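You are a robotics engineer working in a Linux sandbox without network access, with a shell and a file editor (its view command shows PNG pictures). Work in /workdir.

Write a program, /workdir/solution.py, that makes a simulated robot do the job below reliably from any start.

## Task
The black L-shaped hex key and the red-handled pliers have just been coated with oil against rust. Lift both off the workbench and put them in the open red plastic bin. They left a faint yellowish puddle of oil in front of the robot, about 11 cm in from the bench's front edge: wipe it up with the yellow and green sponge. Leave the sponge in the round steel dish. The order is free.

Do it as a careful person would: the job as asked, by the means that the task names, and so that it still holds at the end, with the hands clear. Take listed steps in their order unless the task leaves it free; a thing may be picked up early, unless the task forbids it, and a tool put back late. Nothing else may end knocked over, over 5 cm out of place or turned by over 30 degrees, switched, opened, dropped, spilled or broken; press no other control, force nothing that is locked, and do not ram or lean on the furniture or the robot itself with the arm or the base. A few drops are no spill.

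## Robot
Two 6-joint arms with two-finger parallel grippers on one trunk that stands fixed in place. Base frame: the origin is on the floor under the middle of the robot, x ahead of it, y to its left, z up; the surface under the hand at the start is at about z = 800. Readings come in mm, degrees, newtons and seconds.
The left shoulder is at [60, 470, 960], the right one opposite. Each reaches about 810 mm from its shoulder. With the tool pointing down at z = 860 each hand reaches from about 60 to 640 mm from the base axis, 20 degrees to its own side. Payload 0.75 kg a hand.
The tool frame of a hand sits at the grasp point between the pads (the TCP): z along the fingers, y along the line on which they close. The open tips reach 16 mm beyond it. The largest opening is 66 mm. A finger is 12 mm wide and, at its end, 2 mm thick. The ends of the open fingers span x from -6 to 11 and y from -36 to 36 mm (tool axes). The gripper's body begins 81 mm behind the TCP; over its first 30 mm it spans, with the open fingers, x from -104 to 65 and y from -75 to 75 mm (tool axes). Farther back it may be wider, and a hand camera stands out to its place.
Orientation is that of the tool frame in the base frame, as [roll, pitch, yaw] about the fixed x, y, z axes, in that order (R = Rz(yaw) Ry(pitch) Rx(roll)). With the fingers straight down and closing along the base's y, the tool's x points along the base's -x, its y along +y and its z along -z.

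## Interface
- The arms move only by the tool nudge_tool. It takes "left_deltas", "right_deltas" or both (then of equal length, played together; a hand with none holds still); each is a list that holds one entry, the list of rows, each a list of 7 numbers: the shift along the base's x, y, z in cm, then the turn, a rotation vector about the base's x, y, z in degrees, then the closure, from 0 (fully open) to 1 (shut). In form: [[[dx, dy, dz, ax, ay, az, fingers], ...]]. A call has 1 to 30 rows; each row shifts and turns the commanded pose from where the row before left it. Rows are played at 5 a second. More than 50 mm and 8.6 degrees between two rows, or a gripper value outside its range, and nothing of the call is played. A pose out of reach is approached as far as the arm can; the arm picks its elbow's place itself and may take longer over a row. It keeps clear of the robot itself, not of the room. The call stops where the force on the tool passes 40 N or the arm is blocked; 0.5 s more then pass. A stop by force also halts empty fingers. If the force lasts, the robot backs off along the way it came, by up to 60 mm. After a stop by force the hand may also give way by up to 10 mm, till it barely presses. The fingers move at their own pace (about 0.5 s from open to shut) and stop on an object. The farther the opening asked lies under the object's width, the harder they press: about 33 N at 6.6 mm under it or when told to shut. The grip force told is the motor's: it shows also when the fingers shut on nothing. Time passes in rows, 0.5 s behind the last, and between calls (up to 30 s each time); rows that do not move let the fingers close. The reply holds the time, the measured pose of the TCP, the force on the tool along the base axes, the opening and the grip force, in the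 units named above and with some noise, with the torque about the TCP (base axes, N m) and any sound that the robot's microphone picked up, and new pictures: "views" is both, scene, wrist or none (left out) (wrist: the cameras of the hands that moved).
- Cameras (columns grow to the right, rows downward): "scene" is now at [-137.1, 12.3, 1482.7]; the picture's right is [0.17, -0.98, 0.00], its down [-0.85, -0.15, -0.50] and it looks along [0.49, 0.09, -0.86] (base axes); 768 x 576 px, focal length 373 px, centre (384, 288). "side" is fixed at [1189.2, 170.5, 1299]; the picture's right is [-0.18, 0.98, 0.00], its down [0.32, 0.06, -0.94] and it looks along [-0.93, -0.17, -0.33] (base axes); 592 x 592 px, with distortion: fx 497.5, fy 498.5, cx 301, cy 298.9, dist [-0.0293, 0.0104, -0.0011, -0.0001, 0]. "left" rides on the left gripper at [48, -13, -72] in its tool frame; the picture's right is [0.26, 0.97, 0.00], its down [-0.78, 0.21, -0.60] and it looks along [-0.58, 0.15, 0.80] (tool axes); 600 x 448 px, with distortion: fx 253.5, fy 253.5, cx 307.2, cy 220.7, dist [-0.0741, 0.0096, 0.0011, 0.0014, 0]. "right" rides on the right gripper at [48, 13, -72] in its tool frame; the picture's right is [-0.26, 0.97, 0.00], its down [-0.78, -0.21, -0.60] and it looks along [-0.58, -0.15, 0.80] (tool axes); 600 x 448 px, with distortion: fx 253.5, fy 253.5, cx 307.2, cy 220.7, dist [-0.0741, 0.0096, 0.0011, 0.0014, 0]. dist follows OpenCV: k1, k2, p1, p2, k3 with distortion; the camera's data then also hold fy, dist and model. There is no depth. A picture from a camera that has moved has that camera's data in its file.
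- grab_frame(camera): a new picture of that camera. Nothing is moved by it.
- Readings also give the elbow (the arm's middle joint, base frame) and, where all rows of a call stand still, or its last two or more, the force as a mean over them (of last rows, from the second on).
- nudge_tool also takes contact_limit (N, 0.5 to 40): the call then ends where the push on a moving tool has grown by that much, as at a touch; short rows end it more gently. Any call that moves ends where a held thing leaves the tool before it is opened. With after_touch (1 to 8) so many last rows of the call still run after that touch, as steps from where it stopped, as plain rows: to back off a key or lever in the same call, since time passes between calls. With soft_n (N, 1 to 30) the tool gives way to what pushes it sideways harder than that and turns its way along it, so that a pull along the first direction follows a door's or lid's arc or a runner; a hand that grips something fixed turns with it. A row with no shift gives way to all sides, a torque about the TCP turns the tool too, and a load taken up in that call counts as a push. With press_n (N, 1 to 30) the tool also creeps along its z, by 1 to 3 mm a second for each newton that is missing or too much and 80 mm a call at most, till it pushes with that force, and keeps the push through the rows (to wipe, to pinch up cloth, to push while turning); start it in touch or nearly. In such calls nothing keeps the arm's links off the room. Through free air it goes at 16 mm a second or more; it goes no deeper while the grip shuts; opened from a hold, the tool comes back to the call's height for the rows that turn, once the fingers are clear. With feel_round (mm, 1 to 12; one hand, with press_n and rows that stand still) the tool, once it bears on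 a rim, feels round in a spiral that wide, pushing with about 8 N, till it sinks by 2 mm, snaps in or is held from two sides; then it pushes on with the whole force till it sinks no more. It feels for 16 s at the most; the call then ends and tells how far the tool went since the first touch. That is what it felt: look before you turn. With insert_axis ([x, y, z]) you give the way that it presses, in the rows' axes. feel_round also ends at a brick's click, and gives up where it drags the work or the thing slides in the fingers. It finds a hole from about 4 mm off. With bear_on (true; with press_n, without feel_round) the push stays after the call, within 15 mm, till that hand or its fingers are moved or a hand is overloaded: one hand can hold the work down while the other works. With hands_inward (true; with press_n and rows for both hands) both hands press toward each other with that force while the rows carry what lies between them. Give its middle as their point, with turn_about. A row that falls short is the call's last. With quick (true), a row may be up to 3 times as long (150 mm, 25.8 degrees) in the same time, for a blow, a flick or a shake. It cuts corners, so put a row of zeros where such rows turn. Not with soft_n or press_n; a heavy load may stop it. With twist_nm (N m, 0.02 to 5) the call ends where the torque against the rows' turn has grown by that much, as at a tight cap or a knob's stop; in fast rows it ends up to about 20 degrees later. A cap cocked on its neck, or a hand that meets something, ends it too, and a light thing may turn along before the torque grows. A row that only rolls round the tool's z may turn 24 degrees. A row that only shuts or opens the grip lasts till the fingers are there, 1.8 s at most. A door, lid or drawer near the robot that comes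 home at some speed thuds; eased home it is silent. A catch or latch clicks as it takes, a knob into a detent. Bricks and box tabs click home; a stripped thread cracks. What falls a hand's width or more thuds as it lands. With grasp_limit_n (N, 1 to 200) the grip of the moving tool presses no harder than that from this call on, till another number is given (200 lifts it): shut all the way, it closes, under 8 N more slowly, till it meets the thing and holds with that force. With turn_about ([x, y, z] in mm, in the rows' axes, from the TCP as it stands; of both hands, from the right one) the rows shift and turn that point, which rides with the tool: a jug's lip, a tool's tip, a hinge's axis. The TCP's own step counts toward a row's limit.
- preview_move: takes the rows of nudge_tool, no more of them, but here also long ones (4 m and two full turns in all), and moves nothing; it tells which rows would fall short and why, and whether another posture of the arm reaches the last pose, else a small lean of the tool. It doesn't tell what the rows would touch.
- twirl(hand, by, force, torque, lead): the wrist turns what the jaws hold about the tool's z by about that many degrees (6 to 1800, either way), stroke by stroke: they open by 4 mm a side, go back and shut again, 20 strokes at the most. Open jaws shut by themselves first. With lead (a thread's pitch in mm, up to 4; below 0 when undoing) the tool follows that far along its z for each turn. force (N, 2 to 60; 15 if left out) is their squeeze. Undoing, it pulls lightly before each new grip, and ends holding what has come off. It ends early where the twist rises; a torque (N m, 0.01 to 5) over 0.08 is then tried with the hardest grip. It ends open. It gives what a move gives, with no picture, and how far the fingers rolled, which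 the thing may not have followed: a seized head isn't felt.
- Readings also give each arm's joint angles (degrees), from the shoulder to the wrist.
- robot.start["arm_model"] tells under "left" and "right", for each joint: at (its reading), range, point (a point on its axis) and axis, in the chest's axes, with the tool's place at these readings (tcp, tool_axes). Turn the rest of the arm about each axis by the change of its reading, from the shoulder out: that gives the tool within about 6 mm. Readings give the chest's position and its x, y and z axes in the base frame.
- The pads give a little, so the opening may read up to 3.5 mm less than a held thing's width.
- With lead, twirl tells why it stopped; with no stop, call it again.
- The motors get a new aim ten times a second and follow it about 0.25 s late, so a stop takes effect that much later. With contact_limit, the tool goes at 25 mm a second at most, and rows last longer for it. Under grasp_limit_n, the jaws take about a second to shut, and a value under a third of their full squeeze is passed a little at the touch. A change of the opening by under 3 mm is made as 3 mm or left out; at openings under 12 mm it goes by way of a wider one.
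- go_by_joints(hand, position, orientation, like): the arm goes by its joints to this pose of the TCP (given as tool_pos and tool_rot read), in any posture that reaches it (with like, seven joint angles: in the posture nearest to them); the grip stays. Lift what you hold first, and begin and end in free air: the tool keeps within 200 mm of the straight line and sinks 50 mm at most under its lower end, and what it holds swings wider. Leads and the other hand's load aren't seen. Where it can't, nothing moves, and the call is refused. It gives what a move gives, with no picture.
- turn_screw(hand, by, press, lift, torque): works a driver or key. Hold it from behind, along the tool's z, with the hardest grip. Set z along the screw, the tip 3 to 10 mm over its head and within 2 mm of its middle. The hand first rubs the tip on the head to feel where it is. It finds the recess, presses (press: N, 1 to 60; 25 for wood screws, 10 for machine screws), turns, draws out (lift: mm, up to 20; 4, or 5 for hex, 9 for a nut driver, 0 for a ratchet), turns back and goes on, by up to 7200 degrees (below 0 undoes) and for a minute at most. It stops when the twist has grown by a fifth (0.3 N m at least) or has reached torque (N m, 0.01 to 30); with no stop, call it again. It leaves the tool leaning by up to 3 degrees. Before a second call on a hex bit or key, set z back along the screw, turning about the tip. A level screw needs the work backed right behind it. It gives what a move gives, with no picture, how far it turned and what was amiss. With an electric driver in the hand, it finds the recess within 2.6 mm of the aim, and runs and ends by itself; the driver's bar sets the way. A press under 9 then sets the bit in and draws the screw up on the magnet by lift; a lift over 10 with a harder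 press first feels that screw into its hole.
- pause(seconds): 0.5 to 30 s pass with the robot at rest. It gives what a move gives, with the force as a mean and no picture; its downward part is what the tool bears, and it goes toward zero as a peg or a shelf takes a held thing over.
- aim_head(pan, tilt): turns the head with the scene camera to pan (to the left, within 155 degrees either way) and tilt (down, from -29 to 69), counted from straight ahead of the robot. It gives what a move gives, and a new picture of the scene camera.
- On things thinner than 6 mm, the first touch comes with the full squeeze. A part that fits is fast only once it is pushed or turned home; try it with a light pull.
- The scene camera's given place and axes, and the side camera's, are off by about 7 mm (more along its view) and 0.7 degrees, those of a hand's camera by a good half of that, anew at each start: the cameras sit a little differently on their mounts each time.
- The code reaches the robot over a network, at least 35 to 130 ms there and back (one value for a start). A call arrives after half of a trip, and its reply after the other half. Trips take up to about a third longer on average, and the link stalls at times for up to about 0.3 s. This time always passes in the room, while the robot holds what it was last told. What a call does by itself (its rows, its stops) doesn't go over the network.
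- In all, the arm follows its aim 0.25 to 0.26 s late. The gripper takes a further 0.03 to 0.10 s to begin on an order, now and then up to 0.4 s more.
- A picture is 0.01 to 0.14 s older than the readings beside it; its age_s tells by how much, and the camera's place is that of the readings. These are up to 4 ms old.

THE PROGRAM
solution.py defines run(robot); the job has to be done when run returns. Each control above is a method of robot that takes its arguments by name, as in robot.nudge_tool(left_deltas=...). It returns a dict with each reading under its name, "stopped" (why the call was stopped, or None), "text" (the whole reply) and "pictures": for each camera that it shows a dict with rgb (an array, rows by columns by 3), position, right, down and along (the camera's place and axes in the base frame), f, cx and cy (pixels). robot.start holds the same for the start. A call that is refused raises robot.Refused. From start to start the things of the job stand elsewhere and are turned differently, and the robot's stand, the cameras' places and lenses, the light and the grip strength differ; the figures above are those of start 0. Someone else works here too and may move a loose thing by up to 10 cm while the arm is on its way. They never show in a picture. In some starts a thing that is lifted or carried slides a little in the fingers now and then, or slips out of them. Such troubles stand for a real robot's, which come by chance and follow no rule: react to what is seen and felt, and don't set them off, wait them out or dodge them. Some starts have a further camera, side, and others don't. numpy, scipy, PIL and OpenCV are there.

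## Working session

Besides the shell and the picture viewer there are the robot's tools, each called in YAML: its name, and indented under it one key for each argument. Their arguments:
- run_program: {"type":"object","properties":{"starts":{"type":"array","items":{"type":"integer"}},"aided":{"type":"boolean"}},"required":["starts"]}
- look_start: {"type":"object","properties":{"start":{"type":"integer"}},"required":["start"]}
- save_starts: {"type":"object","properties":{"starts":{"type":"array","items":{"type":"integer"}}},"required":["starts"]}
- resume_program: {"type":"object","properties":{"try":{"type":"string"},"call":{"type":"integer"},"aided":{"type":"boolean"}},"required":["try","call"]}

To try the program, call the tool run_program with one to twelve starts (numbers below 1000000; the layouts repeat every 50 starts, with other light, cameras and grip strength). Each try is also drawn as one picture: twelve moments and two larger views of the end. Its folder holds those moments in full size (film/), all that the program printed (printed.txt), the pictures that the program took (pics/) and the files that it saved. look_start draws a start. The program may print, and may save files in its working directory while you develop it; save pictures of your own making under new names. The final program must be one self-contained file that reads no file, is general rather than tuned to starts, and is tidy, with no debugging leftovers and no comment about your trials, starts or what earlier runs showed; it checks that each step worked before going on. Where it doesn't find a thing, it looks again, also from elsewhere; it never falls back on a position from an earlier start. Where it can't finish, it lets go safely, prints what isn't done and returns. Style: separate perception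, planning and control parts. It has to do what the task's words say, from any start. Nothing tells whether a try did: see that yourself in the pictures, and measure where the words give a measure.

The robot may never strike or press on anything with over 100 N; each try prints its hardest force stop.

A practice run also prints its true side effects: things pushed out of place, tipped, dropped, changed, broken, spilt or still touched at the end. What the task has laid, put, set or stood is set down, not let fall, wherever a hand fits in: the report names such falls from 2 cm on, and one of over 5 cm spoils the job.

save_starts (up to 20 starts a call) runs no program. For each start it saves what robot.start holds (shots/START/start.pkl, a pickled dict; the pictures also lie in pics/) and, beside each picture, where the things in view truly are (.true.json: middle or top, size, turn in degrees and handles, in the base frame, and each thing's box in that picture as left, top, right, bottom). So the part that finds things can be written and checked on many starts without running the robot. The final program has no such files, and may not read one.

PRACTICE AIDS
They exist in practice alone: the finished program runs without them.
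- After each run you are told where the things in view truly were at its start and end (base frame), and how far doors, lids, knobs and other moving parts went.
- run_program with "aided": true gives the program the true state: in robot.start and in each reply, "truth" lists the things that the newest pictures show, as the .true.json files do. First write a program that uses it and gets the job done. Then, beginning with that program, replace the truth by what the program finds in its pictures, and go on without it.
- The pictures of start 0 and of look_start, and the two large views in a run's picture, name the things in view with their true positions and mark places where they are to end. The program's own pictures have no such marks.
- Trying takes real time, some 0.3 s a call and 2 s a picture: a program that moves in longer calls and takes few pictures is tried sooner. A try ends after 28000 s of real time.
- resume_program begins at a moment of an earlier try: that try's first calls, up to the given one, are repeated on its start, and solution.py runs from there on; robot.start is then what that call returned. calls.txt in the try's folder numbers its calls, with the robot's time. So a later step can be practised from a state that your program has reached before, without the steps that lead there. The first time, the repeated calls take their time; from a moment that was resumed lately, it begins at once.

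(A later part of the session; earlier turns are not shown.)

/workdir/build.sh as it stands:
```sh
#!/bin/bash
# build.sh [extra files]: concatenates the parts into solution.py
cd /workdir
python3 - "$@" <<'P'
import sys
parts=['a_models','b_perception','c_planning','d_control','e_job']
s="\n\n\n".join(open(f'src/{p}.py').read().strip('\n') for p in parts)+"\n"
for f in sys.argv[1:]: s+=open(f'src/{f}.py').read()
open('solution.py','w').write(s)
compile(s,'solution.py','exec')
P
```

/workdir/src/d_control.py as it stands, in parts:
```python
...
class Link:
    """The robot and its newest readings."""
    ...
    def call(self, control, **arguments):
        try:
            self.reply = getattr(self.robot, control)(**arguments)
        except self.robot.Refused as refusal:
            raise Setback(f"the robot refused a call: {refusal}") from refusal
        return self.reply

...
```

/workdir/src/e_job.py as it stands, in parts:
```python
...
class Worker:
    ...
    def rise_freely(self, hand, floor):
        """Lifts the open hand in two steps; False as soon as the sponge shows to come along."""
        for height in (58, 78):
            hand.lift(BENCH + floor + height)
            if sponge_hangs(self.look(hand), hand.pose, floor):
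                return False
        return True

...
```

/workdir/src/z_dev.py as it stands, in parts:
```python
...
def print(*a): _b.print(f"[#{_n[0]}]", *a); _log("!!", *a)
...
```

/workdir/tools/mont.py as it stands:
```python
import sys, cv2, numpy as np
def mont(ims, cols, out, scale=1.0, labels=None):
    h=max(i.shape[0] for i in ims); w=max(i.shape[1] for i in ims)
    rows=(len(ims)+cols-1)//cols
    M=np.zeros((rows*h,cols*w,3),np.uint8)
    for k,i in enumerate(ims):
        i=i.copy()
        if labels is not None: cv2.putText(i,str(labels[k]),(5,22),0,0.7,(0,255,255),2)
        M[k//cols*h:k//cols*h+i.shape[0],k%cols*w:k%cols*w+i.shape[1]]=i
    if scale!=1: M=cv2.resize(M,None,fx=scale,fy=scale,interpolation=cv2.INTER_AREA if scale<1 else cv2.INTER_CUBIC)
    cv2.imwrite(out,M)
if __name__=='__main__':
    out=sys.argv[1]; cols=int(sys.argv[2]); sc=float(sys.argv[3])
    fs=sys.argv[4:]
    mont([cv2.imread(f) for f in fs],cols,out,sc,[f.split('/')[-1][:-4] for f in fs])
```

```bash
cd /workdir; grep -v "^      goal\|rows\|track bin\|track dish\|look right" runs/023_start0/log.txt | cut -c1-170; ./build.sh z_dev
```

```text
  survey #4 moved=True bin(376.8,310.4,83.3,1 m0.88 v1.00) sponge2(355.4,-228.9,352.0,1 m0.56 v1.00) dish(495.7,-257.2,-0.9,1 m0.72 v1.00)
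  edge 220.0
  track sponge2(355.4,-228.9,352.0,1 m0.56 v1.00) -> sponge2(355.7,-229.4,352.4,1 m0.56 v1.00)
  survey #6 moved=False 
  puddle [339.4 -62. ] area 6980 strength 0.098
TAKE right sponge at (0, 0) turn 0 lean 0 roll 0 open 54 cost 2.9 [ 355.4 -228.9  820. ] [352.   0.   0.]
  track sponge2(355.4,-228.9,352.0,1 m0.56 v1.00) -> sponge2(354.2,-229.8,349.8,1 m0.60 v0.92)
  survey #10 moved=False 
  track sponge2(355.4,-228.9,352.0,1 m0.56 v1.00) -> sponge2(353.0,-226.5,354.4,1 m0.83 v1.00)
  track sponge2(353.0,-226.5,354.4,1 m0.83 v1.00) -> sponge2(352.4,-226.5,354.8,1 m0.82 v1.00)
  track sponge2(352.4,-226.5,354.8,1 m0.82 v1.00) -> sponge2(352.8,-227.1,354.5,1 m0.83 v1.00)
WIPE right cost 2.9 [ 378.4 -132.9  820. ] [30.  0.  0.] [[[378.0, -133.0], [298.0, 7.0]], [[403.0, -118.0], [323.0, 21.0]], [[353.0, -147.0], [273.0, -8.0]]]
  survey #38 moved=False 
  survey #45 moved=False 
PUT right sponge cost 0.0 [ 495.7 -257.2  834. ] [30.  0.  0.]
  survey #111 moved=False 
  survey #119 moved=False 
  RELEASE sponge from z 833.1
  hangs False #133 z 888 area 4457
  hangs False #134 z 889 area 4489
  track sponge2(494.7,-257.2,30.0,1 m1.00 v1.00) -> sponge2(489.7,-260.7,34.8,1 m0.77 v0.99)
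  track sponge2(489.7,-260.7,34.8,1 m0.77 v0.99) -> sponge2(492.1,-259.1,34.7,1 m0.80 v1.00)
  survey #138 moved=False 
  oil left 0 mm2; film max 0.008 mean -0.002 of 0.098
!! []
```

View /workdir/runs/023_start0/film.png

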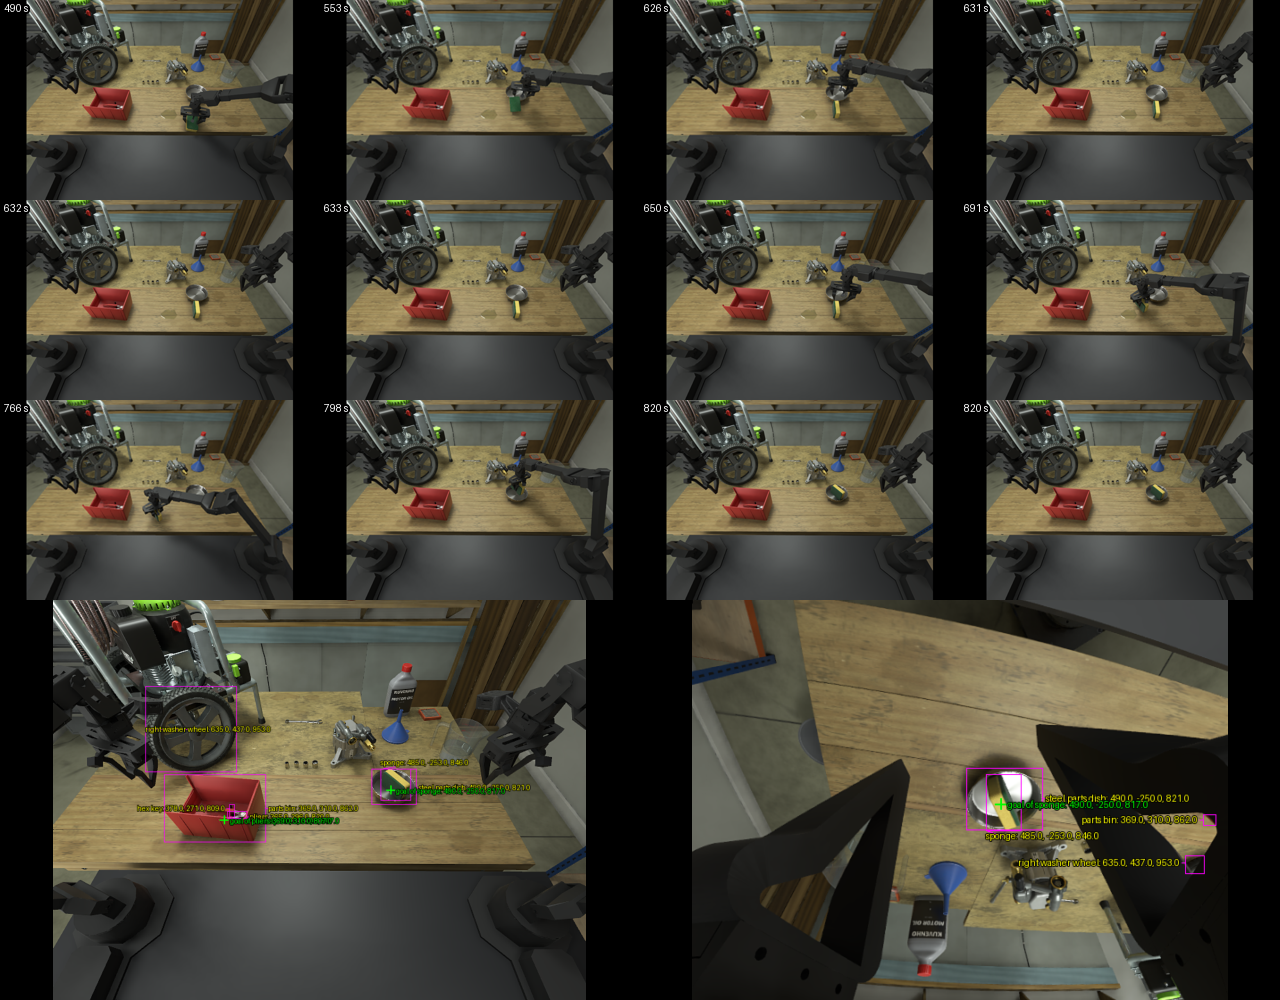

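```bash
cd /workdir; sed -i 's/for height in (58, 78):/for height in (58, 85):/' src/e_job.py; ./build.sh z_dev
```

```text
(no output)
```

run_program:
  starts: [0,5,6,7,8,9]

```text
start 0: the program ran to its end; ended at 577 s after 409 calls; force stops 1, the hardest at 40 N; side effects: none; picture: runs/024_start0/film.png
truly, at the start (base frame, mm): hex key middle [459.0, 33.0, 805.0], turned -124.0 degrees; parts bin middle [370.0, 309.0, 862.0], turned 174.0 degrees; pliers middle [401.0, -88.0, 808.0], turned 0.0 degrees; sponge middle [264.0, -176.0, 816.0]; steel parts dish middle [490.0, -250.0, 821.0], turned -90.0 degrees; new pump inlet nut middle [611.0, -107.0, 937.0], turned to -0.0 degrees (shut 0.0, open 360.0)
truly, at the end (base frame, mm): hex key middle [379.0, 294.0, 809.0], turned -66.0 degrees; parts bin middle [370.0, 309.0, 862.0], turned 174.0 degrees; pliers middle [359.0, 299.0, 821.0], turned -98.0 degrees; sponge middle [494.0, -247.0, 830.0]; steel parts dish middle [490.0, -250.0, 821.0], turned -90.0 degrees; right washer wheel middle [635.0, 437.0, 953.0], turned to 0.0 degrees (shut 0.0, open 360.0)
truly, parts that move: new pump inlet nut turns from 0 (shut) to 360 (open) degrees: -0 at the start, -0 to -0 on the way, -0 at the end; right washer wheel turns from 0 (shut) to 360 (open) degrees: 0 at the start, 0 to 0 on the way, 0 at the end; new pump soap barb slides from 0 (shut) to 0 (open) mm: 0 at the start, 0 to 0 on the way, 0 at the end; oil filler neck slides from 0 (shut) to 0 (open) mm: -0 at the start, -0 to -0 on the way, -0 at the end
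[#232] Looking again: a finger landed on the sponge.
[#264] Looking again: a finger landed on the sponge.
[#409] Done.

start 5: the program ran to its end; ended at 774 s after 521 calls; force stops 1, the hardest at 40 N; side effects: none; picture: runs/024_start5/film.png
truly, at the start (base frame, mm): hex key middle [511.0, 56.0, 805.0], turned 7.0 degrees; parts bin middle [332.0, 294.0, 862.0], turned -74.0 degrees; pliers middle [401.0, -88.0, 808.0], turned 0.0 degrees; sponge middle [344.0, -291.0, 816.0]; steel parts dish middle [490.0, -250.0, 821.0], turned -90.0 degrees; new pump inlet nut middle [611.0, -107.0, 937.0], turned to -0.0 degrees (shut 0.0, open 360.0); socket middle [615.0, 58.0, 813.0], turned -75.0 degrees; socket middle [619.0, 94.0, 813.0], turned -95.0 degrees; socket middle [619.0, 22.0, 813.0], turned -55.0 degrees; socket middle [615.0, 130.0, 813.0], turned -115.0 degrees
truly, at the end (base frame, mm): hex key middle [354.0, 312.0, 809.0], turned 48.0 degrees; parts bin middle [335.0, 296.0, 862.0], turned -75.0 degrees; pliers middle [355.0, 313.0, 817.0], turned -165.0 degrees; sponge middle [495.0, -262.0, 830.0]; steel parts dish middle [490.0, -250.0, 821.0], turned -90.0 degrees; right washer wheel middle [635.0, 437.0, 953.0], turned to 0.0 degrees (shut 0.0, open 360.0)
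truly, parts that move: new pump inlet nut turns from 0 (shut) to 360 (open) degrees: -0 at the start, -0 to -0 on the way, -0 at the end; right washer wheel turns from 0 (shut) to 360 (open) degrees: 0 at the start, 0 to 0 on the way, 0 at the end; new pump soap barb slides from 0 (shut) to 0 (open) mm: 0 at the start, 0 to 0 on the way, 0 at the end; oil filler neck slides from 0 (shut) to 0 (open) mm: -0 at the start, -0 to -0 on the way, -0 at the end
[#231] Looking again: the left hand met something on its way down.
[#231] Looking again: the pliers can't be reached.
[#239] Looking again: the pliers can't be reached.
[#240] Looking again: the pliers can't be reached.
[#277] Looking again: a finger landed on the sponge.
[#280] Looking again: something on the bench has moved.
[#343] Looking again: the sponge slid in the fingers.
[#379] Looking again: something on the bench has moved.
[#521] Not done: the pliers in the bin.

start 6: the program ran to its end; ended at 677 s after 486 calls; force stops 2, the hardest at 40 N; side effects: pliers was let fall 2 cm into its place; picture: runs/024_start6/film.png
truly, at the start (base frame, mm): hex key middle [532.0, 11.0, 805.0], turned 67.0 degrees; parts bin middle [374.0, 221.0, 862.0], turned -121.0 degrees; pliers middle [451.0, -88.0, 808.0], turned 0.0 degrees; sponge middle [380.0, -271.0, 816.0]; steel parts dish middle [528.0, -270.0, 821.0], turned 4.0 degrees; new pump inlet nut middle [661.0, -107.0, 937.0], turned to -0.0 degrees (shut 0.0, open 360.0)
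truly, at the end (base frame, mm): hex key middle [347.0, 224.0, 809.0], turned 167.0 degrees; parts bin middle [374.0, 221.0, 862.0], turned -121.0 degrees; pliers middle [379.0, 232.0, 820.0], turned 150.0 degrees; sponge middle [527.0, -267.0, 830.0]; steel parts dish middle [528.0, -270.0, 821.0], turned 4.0 degrees; right washer wheel middle [685.0, 437.0, 953.0], turned to 0.0 degrees (shut 0.0, open 360.0)
truly, parts that move: new pump inlet nut turns from 0 (shut) to 360 (open) degrees: -0 at the start, -0 to -0 on the way, -0 at the end; right washer wheel turns from 0 (shut) to 360 (open) degrees: 0 at the start, 0 to 0 on the way, 0 at the end; new pump soap barb slides from 0 (shut) to 0 (open) mm: 0 at the start, 0 to 0 on the way, 0 at the end
[#161] Looking again: a close look showed the pliers elsewhere.
[#200] Looking again: the pliers slid in the fingers.
[#232] Looking again: something on the bench has moved.
[#248] Looking again: a close look showed the pliers elsewhere.
[#256] Looking again: something on the bench has moved.
[#486] Done.

start 7: the program ran to its end; ended at 492 s after 368 calls; force stops 0; side effects: pliers was let fall 2 cm into its place; picture: runs/024_start7/film.png
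truly, at the start (base frame, mm): hex key middle [469.0, -7.0, 805.0], turned -100.0 degrees; parts bin middle [312.0, 201.0, 862.0], turned -27.0 degrees; pliers middle [401.0, -138.0, 808.0], turned 0.0 degrees; sponge middle [449.0, -240.0, 816.0]; steel parts dish middle [446.0, -396.0, 821.0], turned 88.0 degrees; new pump inlet nut middle [611.0, -157.0, 937.0], turned to -0.0 degrees (shut 0.0, open 360.0); socket middle [615.0, 80.0, 813.0], turned -115.0 degrees; socket middle [615.0, 8.0, 813.0], turned -75.0 degrees; socket middle [619.0, 44.0, 813.0], turned -95.0 degrees
truly, at the end (base frame, mm): hex key middle [342.0, 230.0, 809.0], turned -68.0 degrees; parts bin middle [312.0, 201.0, 862.0], turned -27.0 degrees; pliers middle [327.0, 208.0, 816.0], turned 63.0 degrees; sponge middle [451.0, -394.0, 830.0]; steel parts dish middle [446.0, -396.0, 821.0], turned 88.0 degrees; right washer wheel middle [636.0, 386.0, 953.0], turned to 0.0 degrees (shut 0.0, open 360.0); new pump inlet nut middle [611.0, -157.0, 937.0], turned to -0.0 degrees (shut 0.0, open 360.0)
truly, parts that move: new pump inlet nut turns from 0 (shut) to 360 (open) degrees: -0 at the start, -0 to -0 on the way, -0 at the end; right washer wheel turns from 0 (shut) to 360 (open) degrees: 0 at the start, 0 to 0 on the way, 0 at the end; new pump soap barb slides from 0 (shut) to 0 (open) mm: 0 at the start, 0 to 0 on the way, 0 at the end
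[#368] Done.

start 8: the program ran to its end; ended at 500 s after 352 calls; force stops 0; side effects: hex key was dropped, not set down; hex key was let fall 21 cm into its place; pliers was let fall 2 cm into its place; picture: runs/024_start8/film.png
truly, at the start (base frame, mm): hex key middle [446.0, 52.0, 805.0], turned 137.0 degrees; parts bin middle [334.0, 322.0, 862.0], turned 26.0 degrees; pliers middle [401.0, -38.0, 808.0], turned 0.0 degrees; sponge middle [292.0, -188.0, 816.0]; steel parts dish middle [449.0, -183.0, 821.0], turned 81.0 degrees; new pump inlet nut middle [611.0, -57.0, 937.0], turned to -0.0 degrees (shut 0.0, open 360.0)
truly, at the end (base frame, mm): hex key middle [367.0, 296.0, 809.0], turned -169.0 degrees; parts bin middle [339.0, 320.0, 862.0], turned 27.0 degrees; pliers middle [324.0, 326.0, 814.0], turned -63.0 degrees; sponge middle [463.0, -193.0, 833.0]; steel parts dish middle [451.0, -184.0, 821.0], turned 80.0 degrees; right washer wheel middle [636.0, 486.0, 953.0], turned to 0.0 degrees (shut 0.0, open 360.0)
truly, parts that move: new pump inlet nut turns from 0 (shut) to 360 (open) degrees: -0 at the start, -0 to -0 on the way, -0 at the end; right washer wheel turns from 0 (shut) to 360 (open) degrees: 0 at the start, 0 to 0 on the way, 0 at the end; new pump soap barb slides from 0 (shut) to 0 (open) mm: 0 at the start, 0 to 0 on the way, 0 at the end
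[#45] Looking again: the hex key slipped out of the fingers.
[#62] Looking again: a close look showed the pliers elsewhere.
[#352] Done.

start 9: the program ran to its end; ended at 493 s after 352 calls; force stops 0; side effects: none; picture: runs/024_start9/film.png
truly, at the start (base frame, mm): hex key middle [474.0, 19.0, 805.0], turned 156.0 degrees; parts bin middle [320.0, 312.0, 862.0], turned 80.0 degrees; pliers middle [401.0, -88.0, 808.0], turned 0.0 degrees; sponge middle [265.0, -271.0, 816.0]; steel parts dish middle [450.0, -245.0, 821.0], turned 78.0 degrees; new pump inlet nut middle [611.0, -107.0, 937.0], turned to -0.0 degrees (shut 0.0, open 360.0); socket middle [615.0, 130.0, 813.0], turned -115.0 degrees; socket middle [615.0, 58.0, 813.0], turned -75.0 degrees; socket middle [619.0, 94.0, 813.0], turned -95.0 degrees
truly, at the end (base frame, mm): hex key middle [349.0, 312.0, 809.0], turned -119.0 degrees; parts bin middle [320.0, 312.0, 862.0], turned 80.0 degrees; pliers middle [332.0, 315.0, 818.0], turned 171.0 degrees; sponge middle [451.0, -244.0, 830.0]; steel parts dish middle [450.0, -245.0, 821.0], turned 78.0 degrees; right washer wheel middle [635.0, 437.0, 953.0], turned to 0.0 degrees (shut 0.0, open 360.0)
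truly, parts that move: new pump inlet nut turns from 0 (shut) to 360 (open) degrees: -0 at the start, -0 to -0 on the way, -0 at the end; right washer wheel turns from 0 (shut) to 360 (open) degrees: 0 at the start, 0 to 0 on the way, 0 at the end; new pump soap barb slides from 0 (shut) to 0 (open) mm: 0 at the start, 0 to 0 on the way, 0 at the end
[#79] Looking again: a close look showed the pliers elsewhere.
[#352] Done.
```

```bash
cd /workdir; awk '/^TAKE/{f=1} f' runs/024_start8/log.txt | grep -v "track bin\|track dish\|track sponge\|track pliers" | cut -c1-220 | sed -n 1,100p | tail -62
```

```text
  look left ok=True shift [-1.7 13.7  3.2] twist [-2.6  2.7  0.1] pose [465.2  60.4 824.8] [47.9 -5.3 -5.8] offs [array([-1.4, -0.8,  2.5])]
  track hex key(492.7,90.9,227.9,-1 m0.73 v0.96) -> hex key(493.6,92.0,227.9,-1 m0.73 v0.91)
    #24 t44 left 2 rows [ 0.1  0.5 -8. ]  -> w 38.1 g 0.0 F [5.1, -4.3, 4.6]  
      goal [465.4  60.9 816.8] [47.9 -5.4 -5.9] err [ 0.4  0.4 -1.3] [ 0.   0.1 -0.2]
    #25 t45 left 2 rows [-0.4 -0.4 -8. ]  -> w 38.1 g 0.1 F [-7.5, 6.9, 2.8]  
      goal [465.4  60.9 807.5] [47.9 -5.4 -5.9] err [-0.9  0.2  1.1] [0.2 0.1 0.1]
    #26 t46 left 2 rows [ 0.8 -0.2 -8. ]  -> w 39.4 g 3.4 F [4.6, -5.8, 11.3]  
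      goal [465.4  60.9 800.6] [47.9 -5.4 -5.9] err [-0.5 -0.2  3.1] [0.1 0.1 0.1]
    #27 t47 left 1 rows [0.  0.  4.2]  -> w 39.1 g 3.1 F [1.4, -2.9, 8.5]  
      goal [465.   60.7 807.9] [47.9 -5.3 -5.8] err [ 0.   0.  -4.3] [0. 0. 0.]
    #28 t49 left 4 rows [0. 0. 0.] {'grasp_limit_n': 200.0} -> w 15.2 g 0.0 F [-5.0, 4.5, 2.1]  
    #29 t50 left 2 rows [ 0.2  0.6 -8. ]  -> w 15.8 g 1.7 F [-2.9, 1.5, 10.3]  
      goal [465.4  60.9 795.4] [47.9 -5.4 -5.9] err [ 0.6 -1.6  6.6] [ 0.1 -0.4 -0.1]
    #30 t51 left 2 rows [-0.6  1.5 -8. ]  -> w 16.7 g 4.5 F [4.0, -6.3, 19.4]  
      goal [465.4  60.9 794. ] [47.9 -5.4 -5.9] err [ 1.2 -2.   8. ] [ 0.1 -0.4 -0.3]
    #31 t52 left 2 rows [ 0.   0.  14.6]  -> w 14.9 g 0.1 F [-0.6, 0.7, 5.3]  
      goal [466.6  58.8 816.6] [47.9 -5.8 -6.3] err [ -1.    0.7 -14.6] [-0.   0.2  0.2]
    #32 t53 left 4 rows [0. 0. 0.] {'grasp_limit_n': 200.0} -> w 9.0 g 26.3 F [2.4, -2.9, 4.8]  
    #33 t54 left 4 rows [0. 0. 0.] {'grasp_limit_n': 200.0} -> w 9.0 g 26.2 F [2.1, -3.6, 5.3]  
    #34 t56 left 2 rows [ 0.   0.  10.4]  -> w 8.7 g 25.4 F [-1.7, 2.2, -0.5]  
      goal [465.7  60.1 812.3] [47.8 -5.5 -6.2] err [-2.2  2.6 -9.7] [-0.   0.7  0.7]
    #35 t56 left 2 rows [ 2.  -2.4 10. ]  -> w 8.4 g 26.5 F [-9.2, 9.4, -4.0]  
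      goal [465.7  60.1 812.6] [47.8 -5.5 -6.2] err [-1.9  2.9 -6.5] [-0.   1.   0.8]
    #36 t58 left 2 rows [ 1.7 -2.6  8.2]  -> w 8.4 g 25.3 F [11.3, -12.2, -5.4]  
      goal [465.7  60.1 814.4] [47.8 -5.5 -6.2] err [-0.7  1.2 -7.9] [-0.3  0.6  0.5]
    #37 t58 left 2 rows [ 0.5 -1.   8.1]  -> w 8.4 g 26.1 F [14.9, -17.2, -6.1]  
      goal [465.7  60.1 814.5] [47.8 -5.5 -6.2] err [ 0.  -0.3 -2.4] [-0.3  0.1  0.2]
    #38 t59 left 1 rows [-0.1  0.3  7. ]  -> w 8.4 g 25.9 F [6.1, -6.1, -8.3]  
      goal [465.7  60.1 819.2] [47.8 -5.5 -6.2] err [ 0.2  0.3 -2. ] [0.1 0.1 0.1]
    #39 t60 left 1 rows [-0.2 -0.3  7. ]  -> w 8.4 g 26.3 F [8.1, -9.2, -6.5]  
      goal [465.7  60.1 824.2] [47.8 -5.5 -6.2] err [ 0.8 -0.7  2.1] [ 0.2 -0.4 -0.3]
PUT left hex key cost 4.0 [333.7 364.1 818.6] [415.3   8.2  -5.7]
    #40 t62 left 2 rows [ 0.  0. 12.]  -> w 8.4 g 26.1 F [0.2, 0.2, -9.8]  
      goal [466.5  59.4 838.3] [48.  -5.8 -6.5] err [-0.6  0.3 -2.9] [0.  0.2 0.2]
    #41 t62 left 2 rows [ 0.5 -0.2 12. ]  -> w 8.4 g 26.1 F [-1.6, 0.0, -9.4]  
      goal [466.5  59.4 847.4] [48.  -5.8 -6.5] err [ 0.7 -0.8  0.4] [0.  0.2 0.2]
    #42 t63 left 2 rows [-0.8  0.9 12. ]  -> w 8.4 g 25.6 F [13.2, -12.7, -6.3]  
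      goal [466.5  59.4 859.8] [48.  -5.8 -6.5] err [ 1.5 -1.6  1.9] [ 0.1 -0.5 -0.5]
    #43 t66 left 9 rows [ -3.9   4.1 166.3]  -> w 8.4 g 25.9 F [1.1, -1.1, -8.1]  
      goal [ 466.5   59.4 1029.1] [ 48.  -15.5 -16.1] err [ 5.1 -5.  -2.6] [0.  0.5 0.5]
    #44 t70 left 15 rows [-135.8  303.5  -11.9]  -> w 0.0 g 20.4 F [-2.7, 0.3, -1.8] STOP stopped in row 15 (left hand): the held thing left the tool; the commanded pose is now the measured one  | heard: thud
    #45 t72 left 6 rows [0. 0. 0.]  -> w 0.0 g 20.4 F [-2.3, 0.2, -1.9]  
!! Looking again: the hex key slipped out of the fingers.
SEARCH hex key
    #46 t76 left 16 rows [-66.3  15.5  39.5]  -> w 0.0 g 20.2 F [1.4, -1.4, -8.5]  
      goal [ 265.  380. 1080.] [-25.   0.   0.] err [ 1.4 -0.2 -3.7] [0.3 0.1 1.8]
  survey #47 moved=False 
    #48 t80 left 4 rows [ 21.2 -20.8 -86.2]  -> w 66.0 g 0.0 F [0.7, 0.3, 5.4]  
      goal [288.1 359.1 990. ] [-25.9   0.    0. ] err [-3.1 -0.5 10.2] [ 0.1 -1.1 -1.5]
    #49 t81 left 1 rows [0. 0. 0.] {'views': 'wrist'} -> w 66.0 g 0.0 F [-1.5, 2.4, 3.8]  
  look left ok=True shift [-8.2  9.3  5.9] twist [-3.8  2.3 -0.2] pose [ 278.7  353.8 1001.8] [-26.2  -2.3  -1.8] offs [array([-1.1, -1.2,  2.6])]
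  in bin hex key True hex key(370.2,364.6,280.7,-1 m0.75 v1.00)
TAKE left pliers at (-27, 0) turn 180 lean 16 roll 0 open 66 cost 12.8 [391.9 -20.6 801.4] [180.3   0.1 -16. ]
    #50 t92 left 30 rows [  94.7 -349.6  -37.8]  -> w 66.0 g 0.0 F [-11.8, 22.1, -4.5]  
    #51 t93 left 2 rows [  6.3 -21.6  -3. ]  -> w 66.0 g 0.2 F [-10.2, 20.8, -2.7]  
      goal [391.9 -20.6 964. ] [-179.7   -7.8  -20.3] err [ 0.8  4.7 -9.7] [0.3 0.9 1.2]
  survey #52 moved=False 
    #53 t97 left 1 rows [0. 0. 0.] {'views': 'wrist'} -> w 66.0 g 0.0 F [-8.2, 16.2, -1.4]  
  look left ok=True shift [-3.6 12.5  2. ] twist [-1.   4.  -0.9] pose [397.2 -13.9 950.1] [-180.8   -4.6  -17.6] offs [array([-2.2, -0.8,  2.4])]
    #54 t99 left 3 rows [ -7.2  -6.9 -15.3]  -> w 66.0 g 0.1 F [7.8, -13.0, 4.0]  
      goal [390.4 -21.  935.1] [-179.8   -5.7  -19.1] err [ 1.  -1.3 -5.1] [-0.6  0.3  0. ]
    #55 t100 left 2 rows [ -0.8   0.9 -14.8]  -> w 66.0 g 0.1 F [-10.1, 20.9, -3.5]  
```

```bash
cd /workdir; for f in runs/0{1[0-9],2[0-9]}_start*/log.txt; do grep -H -B12 "slipped out\|slid in" $f | grep "rows\|!!" | sed 's/runs.//; s/.log.txt//' | cut -c1-175 | awk '{a[NR]=$0} /!!/{for(i=NR-3;i<=NR;i++) if(i>0) print a[i]; print ""}'; done | sed 's/the commanded pose.*//; s/{.*}//' | head -120
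```

```text
010_start10-    #137 t184 left 2 rows [ 0.  0. 12.]  -> w 47.4 g 33.0 F [0.0, -0.2, -2.1]  
010_start10-    #138 t185 left 2 rows [ 0.4 -1.2 12. ]  -> w 47.4 g 33.4 F [0.3, 1.2, -8.5]  
010_start10-    #139 t186 left 2 rows [ 2.3 -5.2 12. ]  -> w 48.6 g 0.0 F [-1.4, -0.8, -7.3]  
010_start10:!! Looking again: the pliers slipped out of the fingers.

010_start10-    #237 t323 right 2 rows [ 0.  0. 12.]  -> w 22.1 g 9.8 F [1.8, 2.8, 0.7] STOP stopped in row 2 (right hand): the held thing left the tool; 
010_start10-    #238 t323 right 2 rows [-0.4 -1.3 12. ]  -> w 22.4 g 8.6 F [-2.0, -2.0, -0.4] STOP stopped in row 1 (right hand): the held thing left the tool; the commanded p
010_start10-    #239 t324 right 2 rows [-0.5 -0.8 12. ]  -> w 22.7 g 7.6 F [2.2, 3.8, 0.5] STOP stopped in row 1 (right hand): the held thing left the tool; 
010_start10:!! Looking again: the sponge slid in the fingers.

010_start12-    #204 t272 right 2 rows [ 0.  0. 12.]  -> w 24.5 g 7.2 F [4.0, 3.8, 2.6] STOP stopped in row 2 (right hand): the held thing left the tool; 
010_start12-    #205 t273 right 2 rows [ 1.1  3.2 12. ]  -> w 24.1 g 6.9 F [3.3, 3.5, 1.3] STOP stopped in row 2 (right hand): the held thing left the tool; 
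010_start12-    #206 t274 right 2 rows [ 1.9  4.2 12. ]  -> w 23.8 g 6.2 F [3.9, 4.5, 1.4] STOP stopped in row 2 (right hand): the held thing left the tool; 
010_start12:!! Looking again: the sponge slid in the fingers.

010_start12-    #271 t352 right 1 rows [-0.2 -1.2 -6.9]  -> w 20.1 g 12.7 F [0.2, 1.6, 9.1]  
010_start12-    #272 t353 right 1 rows [-0.6 -0.9 -3.8]  -> w 20.1 g 12.8 F [-7.8, -8.1, 10.0]  
010_start12-    #273 t357 right 17 rows [ 0.  -0.5 -0. ]  -> w 21.8 g 5.1 F [0.2, -5.5, 9.5]  
010_start12:!! Looking again: the sponge slid in the fingers.

010_start2-    #116 t170 left 2 rows [ -0.4  -0.6 -15. ]  -> w 44.4 g 24.2 F [2.8, -0.6, 5.8]  
010_start2-    #117 t171 left 1 rows [ 0.8  0.3 -4. ]  -> w 44.4 g 24.8 F [2.6, -0.8, 6.5]  
010_start2-    #119 t174 left 2 rows [  0.6   1.4 -15. ]  -> w 0.0 g 20.5 F [0.8, 0.4, 0.1] STOP stopped in row 2 (left hand): the held thing left the tool; 
010_start2:!! Looking again: the pliers slipped out of the fingers.

010_start2-    #146 t212 right 2 rows [ 0.  0. 12.]  -> w 24.6 g 13.9 F [-0.1, -2.4, -5.5]  
010_start2-    #147 t214 right 2 rows [ 3.3  2.2 12.1]  -> w 23.9 g 10.4 F [3.8, 1.5, -4.5]  
010_start2-    #148 t215 right 2 rows [ 1.9  0.8 12.1]  -> w 23.2 g 8.3 F [-2.1, -2.0, -7.6]  
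010_start2:!! Looking again: the sponge slid in the fingers.

010_start2-    #191 t270 right 2 rows [ 0.  0. 12.]  -> w 14.7 g 16.2 F [-0.8, 0.2, -8.4]  
010_start2-    #192 t271 right 2 rows [ 4.5  3.  12. ]  -> w 14.7 g 15.7 F [2.4, 1.5, -7.0]  
010_start2-    #193 t272 right 2 rows [ 1.2  1.1 12. ]  -> w 26.7 g 1.6 F [-0.6, -2.5, -10.0]  
010_start2:!! Looking again: the sponge slid in the fingers.

010_start24-    #50 t82 right 2 rows [-0.8 -0.3 12. ]  -> w 40.3 g 31.2 F [1.6, 1.6, -11.5]  
010_start24-    #51 t83 right 2 rows [-0.4 -0.4 12. ]  -> w 40.3 g 30.9 F [8.9, 10.3, -7.7]  
010_start24-    #52 t89 right 26 rows [-79.3  25.7  -4.5]  -> w 34.9 g 32.7 F [8.3, 11.4, -7.1]  
010_start24:!! Looking again: the pliers slid in the fingers.

010_start25-    #215 t310 right 28 rows [-23.6 -12.9  -0. ]  -> w 23.4 g 9.0 F [8.2, 16.6, 8.7]  
010_start25-    #216 t316 right 27 rows [-1.   1.4 -0. ]  -> w 23.4 g 8.0 F [6.7, 16.4, 9.6]  
010_start25-    #217 t322 right 28 rows [22.4 12.8 -0. ]  -> w 22.8 g 6.6 F [7.9, 19.1, 8.5]  
010_start25:!! Looking again: the sponge slid in the fingers.

010_start3-    #249 t345 right 2 rows [  0.6   1.3 -15. ]  -> w 22.6 g 6.2 F [2.6, 3.5, 7.2]  
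010_start3-    #250 t346 right 2 rows [ -1.3  -1.7 -15. ]  -> w 22.4 g 5.9 F [2.2, 2.6, 13.9]  
010_start3-    #251 t347 right 1 rows [-0.2 -0.2 -3. ]  -> w 22.3 g 5.2 F [-0.6, -0.3, 17.3]  
010_start3:!! Looking again: the sponge slid in the fingers.

018_start10-    #240 t313 right 15 rows [-26.2  19.8   0. ]  -> w 41.9 g 6.3 F [-15.0, -23.9, 7.3]  
018_start10-    #241 t316 right 14 rows [-25.5  -0.7  -0. ]  -> w 40.0 g 8.2 F [-11.7, -20.8, 6.8]  
018_start10-    #242 t318 right 6 rows [0. 0. 0.]  -> w 40.0 g 7.1 F [-11.9, -20.4, 7.0]  
018_start10:!! Looking again: the sponge slid in the fingers.

018_start12-    #92 t128 right 2 rows [-0.9 -0.6 12. ]  -> w 50.3 g 33.0 F [-0.9, 0.6, -11.2]  
018_start12-    #93 t129 right 2 rows [-0.6 -0.4 12. ]  -> w 51.7 g 0.0 F [-0.6, -0.5, -8.1]  
018_start12-    #94 t130 right 6 rows [0. 0. 0.]  -> w 0.0 g 23.8 F [-1.0, 0.2, -1.1] STOP stopped in row 1 (right hand): the held thing left the tool; 
018_start12:!! Looking again: the pliers slipped out of the fingers.

018_start2-    #92 t143 right 2 rows [-0.6 -0.8 12. ]  -> w 49.7 g 26.2 F [-1.2, -0.8, -12.0]  
018_start2-    #93 t145 right 2 rows [-0.5 -1.1 12. ]  -> w 0.0 g 20.8 F [-3.1, -3.8, -0.8] STOP stopped in row 2 (right hand): the held thing left the tool; the commanded pos
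018_start2-    #94 t146 right 6 rows [0. 0. 0.]  -> w 0.0 g 20.4 F [-2.8, -4.3, -1.6] STOP stopped in row 1 (right hand): the held thing left the tool; 
018_start2:!! Looking again: the pliers slipped out of the fingers.

018_start2-    #145 t228 right 2 rows [  1.2  -1.9 -15. ]  -> w 34.7 g 21.9 F [1.4, 5.4, 5.5]  
018_start2-    #146 t230 right 3 rows [  1.1  -5.4 -15. ]  -> w 34.0 g 25.5 F [-2.3, -3.0, 2.6]  
018_start2-    #147 t231 right 6 rows [0. 0. 0.]  -> w 34.0 g 25.4 F [-2.5, -3.0, 2.4]  
018_start2:!! Looking again: the pliers slid in the fingers.

018_start2-    #281 t413 right 2 rows [ 3.4  3.1 12.1]  -> w 42.1 g 4.4 F [-0.1, 1.9, -7.1]  
018_start2-    #282 t414 right 2 rows [ 0.9  1.7 12.1]  -> w 34.0 g 3.7 F [-0.9, 0.3, -7.3]  
018_start2-    #283 t416 right 6 rows [0. 0. 0.]  -> w 29.9 g 4.4 F [-2.3, -0.4, -7.8]  
018_start2:!! Looking again: the sponge slid in the fingers.

018_start24-    #385 t547 right 23 rows [-1.1 -0.2  0. ]  -> w 50.6 g 5.2 F [-20.0, -4.3, 7.5]  
018_start24-    #386 t553 right 24 rows [19.9  5.   0. ]  -> w 38.6 g 8.9 F [-30.3, -7.8, 8.0]  
018_start24-    #387 t555 right 6 rows [0. 0. 0.]  -> w 38.6 g 8.0 F [-28.6, -5.8, 7.9]  
018_start24:!! Looking again: the sponge slid in the fingers.

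018_start24-    #458 t639 right 23 rows [ 1.2  0.7 -0. ]  -> w 49.8 g 5.2 F [-19.6, -6.1, 7.4]  
018_start24-    #459 t644 right 24 rows [18.6  3.6  0. ]  -> w 36.3 g 8.8 F [-22.3, -5.5, 7.6]  
018_start24-    #460 t646 right 6 rows [0. 0. 0.]  -> w 36.3 g 9.3 F [-15.3, -2.9, 7.6]  
018_start24:!! Looking again: the sponge slid in the fingers.

018_start24-    #533 t731 right 23 rows [-0.2  0.4  0. ]  -> w 50.4 g 5.0 F [-20.5, -5.4, 7.4]  
018_start24-    #534 t737 right 24 rows [20.   4.8 -0. ]  -> w 38.2 g 6.4 F [-23.8, -5.9, 8.4]  
018_start24-    #535 t738 right 6 rows [0. 0. 0.]  -> w 38.4 g 7.5 F [-13.4, -1.3, 8.2]  
018_start24:!! Looking again: the sponge slid in the fingers.

018_start24-    #607 t823 right 23 rows [-0.4 -0.3  0. ]  -> w 50.6 g 4.7 F [-19.8, -4.9, 7.5]  
018_start24-    #608 t828 right 24 rows [20.8  5.3 -0. ]  -> w 35.5 g 8.8 F [-21.5, -5.1, 7.4]  
018_start24-    #609 t830 right 6 rows [0. 0. 0.]  -> w 35.7 g 8.9 F [-19.6, -5.2, 6.3]  
018_start24:!! Looking again: the sponge slid in the fingers.

018_start24-    #665 t894 right 2 rows [ 2.7  1.3 12. ]  -> w 44.8 g 4.3 F [1.3, 2.1, -6.4]  
018_start24-    #666 t896 right 2 rows [ 0.5  1.  12. ]  -> w 35.5 g 4.5 F [4.5, 4.4, -6.3]  
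018_start24-    #667 t898 right 6 rows [0. 0. 0.]  -> w 35.5 g 4.2 F [17.4, 11.2, -4.3]  
018_start24:!! Looking again: the sponge slid in the fingers.

018_start25-    #139 t196 left 2 rows [ 0.  0. 12.]  -> w 50.8 g 33.4 F [-1.6, 0.8, -11.7]  
018_start25-    #140 t198 left 2 rows [-1.   1.1 12. ]  -> w 0.0 g 25.7 F [0.6, 0.6, -0.1] STOP stopped in row 2 (left hand): the held thing left the tool; 
018_start25-    #141 t200 left 6 rows [0. 0. 0.]  -> w 0.0 g 26.0 F [-2.7, 3.8, -1.4]  
018_start25:!! Looking again: the pliers slipped out of the fingers.

018_start25-    #241 t338 right 23 rows [-0.9 -0.8  0. ]  -> w 41.6 g 4.3 F [-12.2, -26.1, 9.2]  
018_start25-    #242 t344 right 28 rows [-52.3  17.4  -0. ]  -> w 35.7 g 7.6 F [-8.4, -25.0, 8.1]  
018_start25-    #243 t346 right 6 rows [0. 0. 0.]  -> w 35.7 g 7.7 F [-8.1, -19.1, 6.9]  
018_start25:!! Looking again: the sponge slid in the fingers.

018_start25-    #319 t442 right 25 rows [-0.3 -0.3  0. ]  -> w 50.4 g 4.7 F [-8.3, -19.6, 6.4]  
018_start25-    #320 t447 right 27 rows [-30.3 -14.8   0. ]  -> w 37.4 g 5.0 F [-4.5, -20.5, 7.1]  
018_start25-    #321 t449 right 6 rows [0. 0. 0.]  -> w 37.8 g 7.0 F [-4.5, -18.0, 7.8]  
018_start25:!! Looking again: the sponge slid in the fingers.

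018_start25-    #389 t528 right 2 rows [  1.2   2.8 -10.6]  -> w 51.4 g 4.7 F [-10.7, -16.5, 4.6]  
018_start25-    #390 t534 right 25 rows [ 0.7  0.4 -0. ]  -> w 41.3 g 6.2 F [-8.9, -20.5, 6.2]  
018_start25-    #391 t536 right 6 rows [0. 0. 0.]  -> w 41.3 g 6.9 F [-6.4, -17.0, 7.0]  
018_start25:!! Looking again: the sponge slid in the fingers.
```

```bash
cd /workdir; ls runs/024_start8/film runs/024_start8 | tr '\n' ' '; F=""; for r in runs/024_start* runs/021_start* runs/020_start*; do f=$(ls $r/held*.png | head -1); F="$F $f"; done; python3 - $F <<'E'
import sys,cv2
sys.path.insert(0,'/workdir/tools')
from mont import mont
fs=sys.argv[1:]
mont([cv2.imread(f)[20:340,100:500] for f in fs],5,'/workdir/view/m.png',0.9,[f[5:] for f in fs])
E
for r in runs/024_start* runs/021_start* runs/020_start*; do echo $r $(grep -m1 "^TAKE.*hex" $r/log.txt | cut -c1-70) $(awk '/^TAKE.*hex/{f=1} f&&/g (2[0-9]|3[0-9]|4[0-9])\./{match($0,/w [0-9.]+ g [0-9.]+/); a[++n]=substr($0,RSTART,RLENGTH)} /RELEASE|slipped/{if(f){print a[1],"|",a[4],"|",a[8],"|",a[14],"|",a[n-2]; exit}}' $r/log.txt); done
```

```text
runs/024_start8: calls.txt film film.png ground.png held107.png held185.png held251.png held321.png log.txt oil1.png oil2.png pics printed.txt solution.py  runs/024_start8/film: 00_0s.png 01_22s.png 02_70s.png 03_99s.png 04_135s.png 05_198s.png 06_270s.png 07_344s.png 08_374s.png 09_438s.png 10_498s.png 11_500s.png runs/024_start0 TAKE left hex key at (42, 0) turn 0 lean -16 roll 0 open 38 cost 6.5 [ w 8.3 g 32.7 | w 8.3 g 32.8 | w 8.3 g 32.9 | w 8.3 g 32.8 | w 8.3 g 33.3
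runs/024_start5 TAKE left hex key at (42, 0) turn 180 lean -24 roll 0 open 38 cost 7.0 w 8.2 g 33.2 | w 8.2 g 33.2 | w 8.2 g 32.5 | w 8.2 g 33.1 | w 8.2 g 33.1
runs/024_start6 TAKE left hex key at (42, 0) turn 0 lean 32 roll 0 open 38 cost 12.4 [ w 8.2 g 27.5 | w 8.2 g 26.9 | w 8.2 g 27.2 | w 8.2 g 27.4 | w 8.2 g 27.4
runs/024_start7 TAKE left hex key at (28, 0) turn 0 lean -16 roll -8 open 38 cost 9.8 w 8.3 g 33.2 | w 8.3 g 33.0 | w 8.3 g 33.3 | w 8.3 g 32.2 | w 8.3 g 32.8
runs/024_start8 TAKE left hex key at (42, 0) turn 180 lean 0 roll -8 open 38 cost 5.6 w 9.0 g 26.3 | w 8.4 g 26.5 | w 8.4 g 26.3 | w 0.0 g 20.4 | w 8.4 g 25.9
runs/024_start9 TAKE left hex key at (0, 22) turn 90 lean -16 roll 0 open 38 cost 11.2 w 8.1 g 33.3 | w 8.1 g 33.2 | w 8.1 g 32.6 | w 8.1 g 33.0 | w 8.1 g 32.5
runs/021_start0 TAKE left hex key at (42, 0) turn 0 lean -16 roll 0 open 38 cost 6.5 [ w 8.3 g 33.1 | w 8.3 g 32.8 | w 8.3 g 33.1 | w 8.3 g 32.8 | w 8.3 g 32.6
runs/021_start12 TAKE left hex key at (42, 0) turn 180 lean -16 roll 0 open 38 cost 4.7 w 8.2 g 32.7 | w 8.2 g 32.9 | w 8.2 g 33.8 | w 8.2 g 33.2 | w 8.2 g 32.8
runs/021_start2 TAKE left hex key at (28, 0) turn 180 lean 16 roll 8 open 38 cost 9.3 w 8.5 g 26.0 | w 8.5 g 26.0 | w 8.5 g 26.4 | w 8.5 g 26.0 | w 8.3 g 26.2
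runs/021_start3 TAKE right hex key at (58, 0) turn 180 lean -24 roll 0 open 38 cost 18 w 8.2 g 33.1 | w 8.2 g 33.2 | w 8.2 g 32.8 | w 8.2 g 33.3 | w 8.2 g 33.3
runs/021_start5 TAKE left hex key at (42, 0) turn 180 lean -24 roll 0 open 38 cost 7.0 w 8.2 g 32.6 | w 8.2 g 33.0 | w 8.2 g 32.6 | w 8.2 g 33.2 | w 8.2 g 33.4
runs/020_start24 TAKE left hex key at (58, 0) turn 0 lean 8 roll -24 open 38 cost 18.8 w 9.8 g 33.0 | w 8.3 g 33.0 | w 8.3 g 33.2 | w 8.2 g 33.0 | w 8.2 g 33.4
runs/020_start25 TAKE left hex key at (42, 0) turn 0 lean -16 roll 8 open 38 cost 12.4 w 8.8 g 33.4 | w 8.4 g 33.1 | w 8.4 g 32.7 | w 8.4 g 33.2 | w 8.4 g 32.6
runs/020_start3 TAKE right hex key at (58, 0) turn 180 lean -24 roll 0 open 38 cost 18 w 8.2 g 32.9 | w 8.2 g 32.6 | w 8.2 g 33.1 | w 8.2 g 32.7 | w 8.2 g 33.3
```

View /workdir/view/m.png

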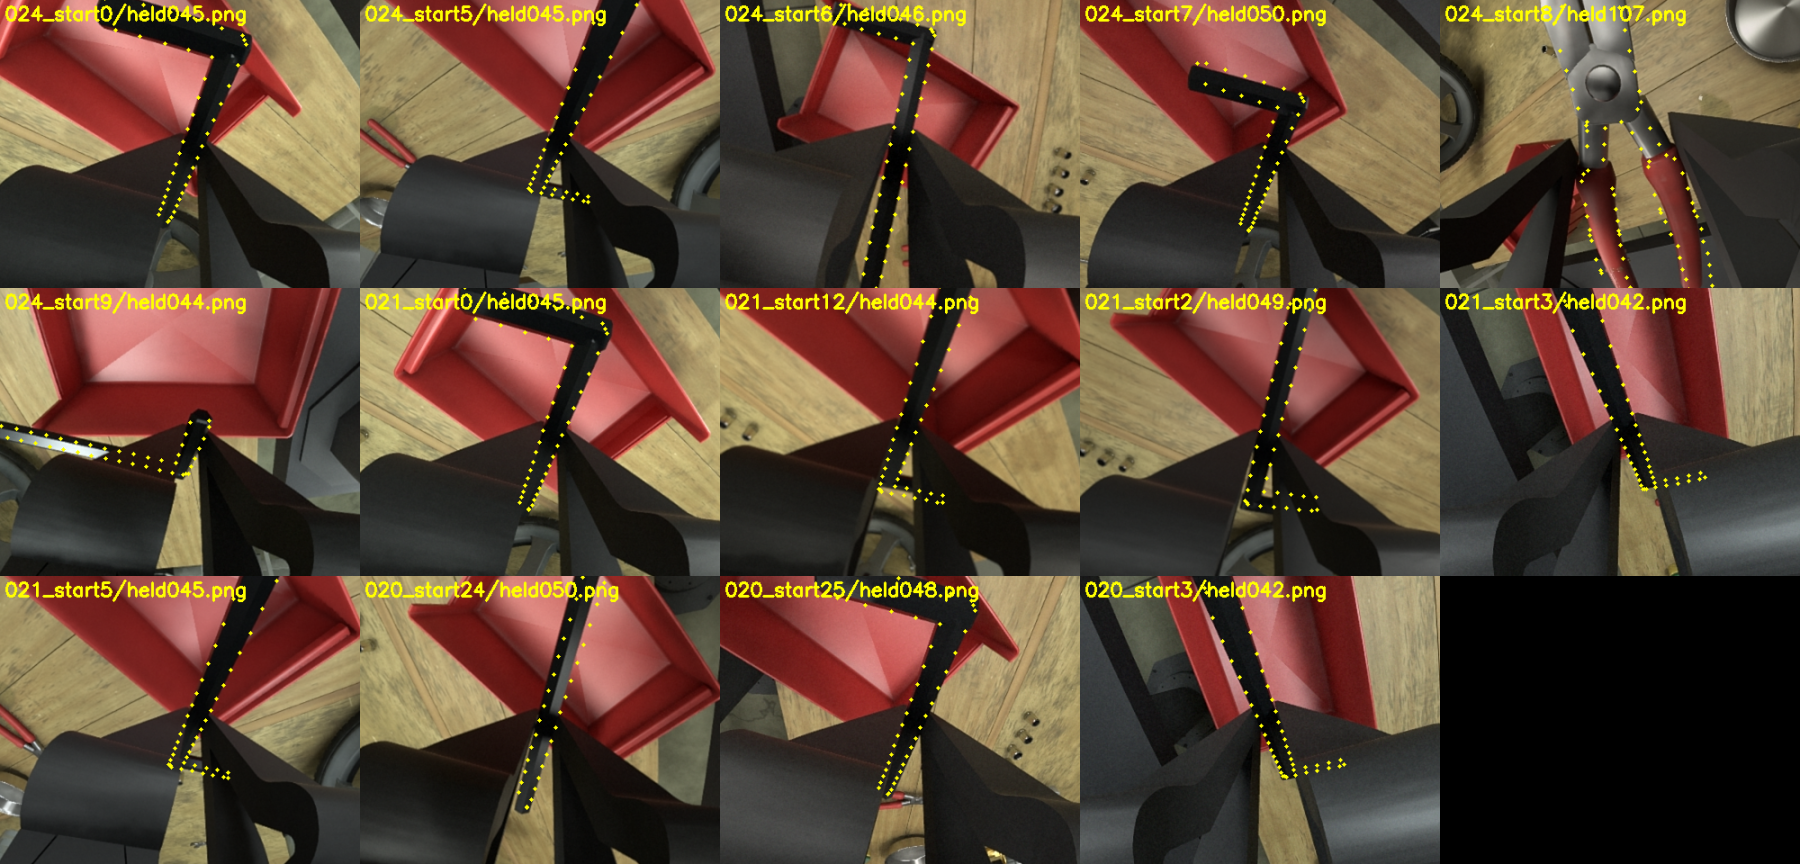

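```bash
cd /workdir; sed -n 40,47p runs/024_start8/calls.txt; cat > src/z_slip.py <<'E'


def run(robot):
    link = Link(robot)
    link.call("nudge_tool", left_deltas=[[[0, 0, 0, 0, 0, 0, 1]]], views="wrist")
    for i in range(15):
        r = link.call("nudge_tool", left_deltas=[[[-13.58 / 15, 30.35 / 15, -1.19 / 15, 23.7 / 15, 10.4 / 15, 0.5, 1]]], **({"views": "wrist"} if i % 5 == 4 else {}))
        print(i, r["t"], r["left_width"], r["left_gripper_force"], r["stopped"])
    for i in range(10):
        r = link.call("pause", seconds=3)
        print(i, r["t"], r["left_width"], r["left_gripper_force"], r["stopped"])
E
./build.sh z_dev z_slip
```

```text
40 61.5 s nudge_tool
41 62.5 s nudge_tool
42 63.4 s nudge_tool
43 65.8 s nudge_tool
44 70.0 s nudge_tool
45 71.8 s nudge_tool
46 75.8 s nudge_tool
47 75.9 s grab_frame
```

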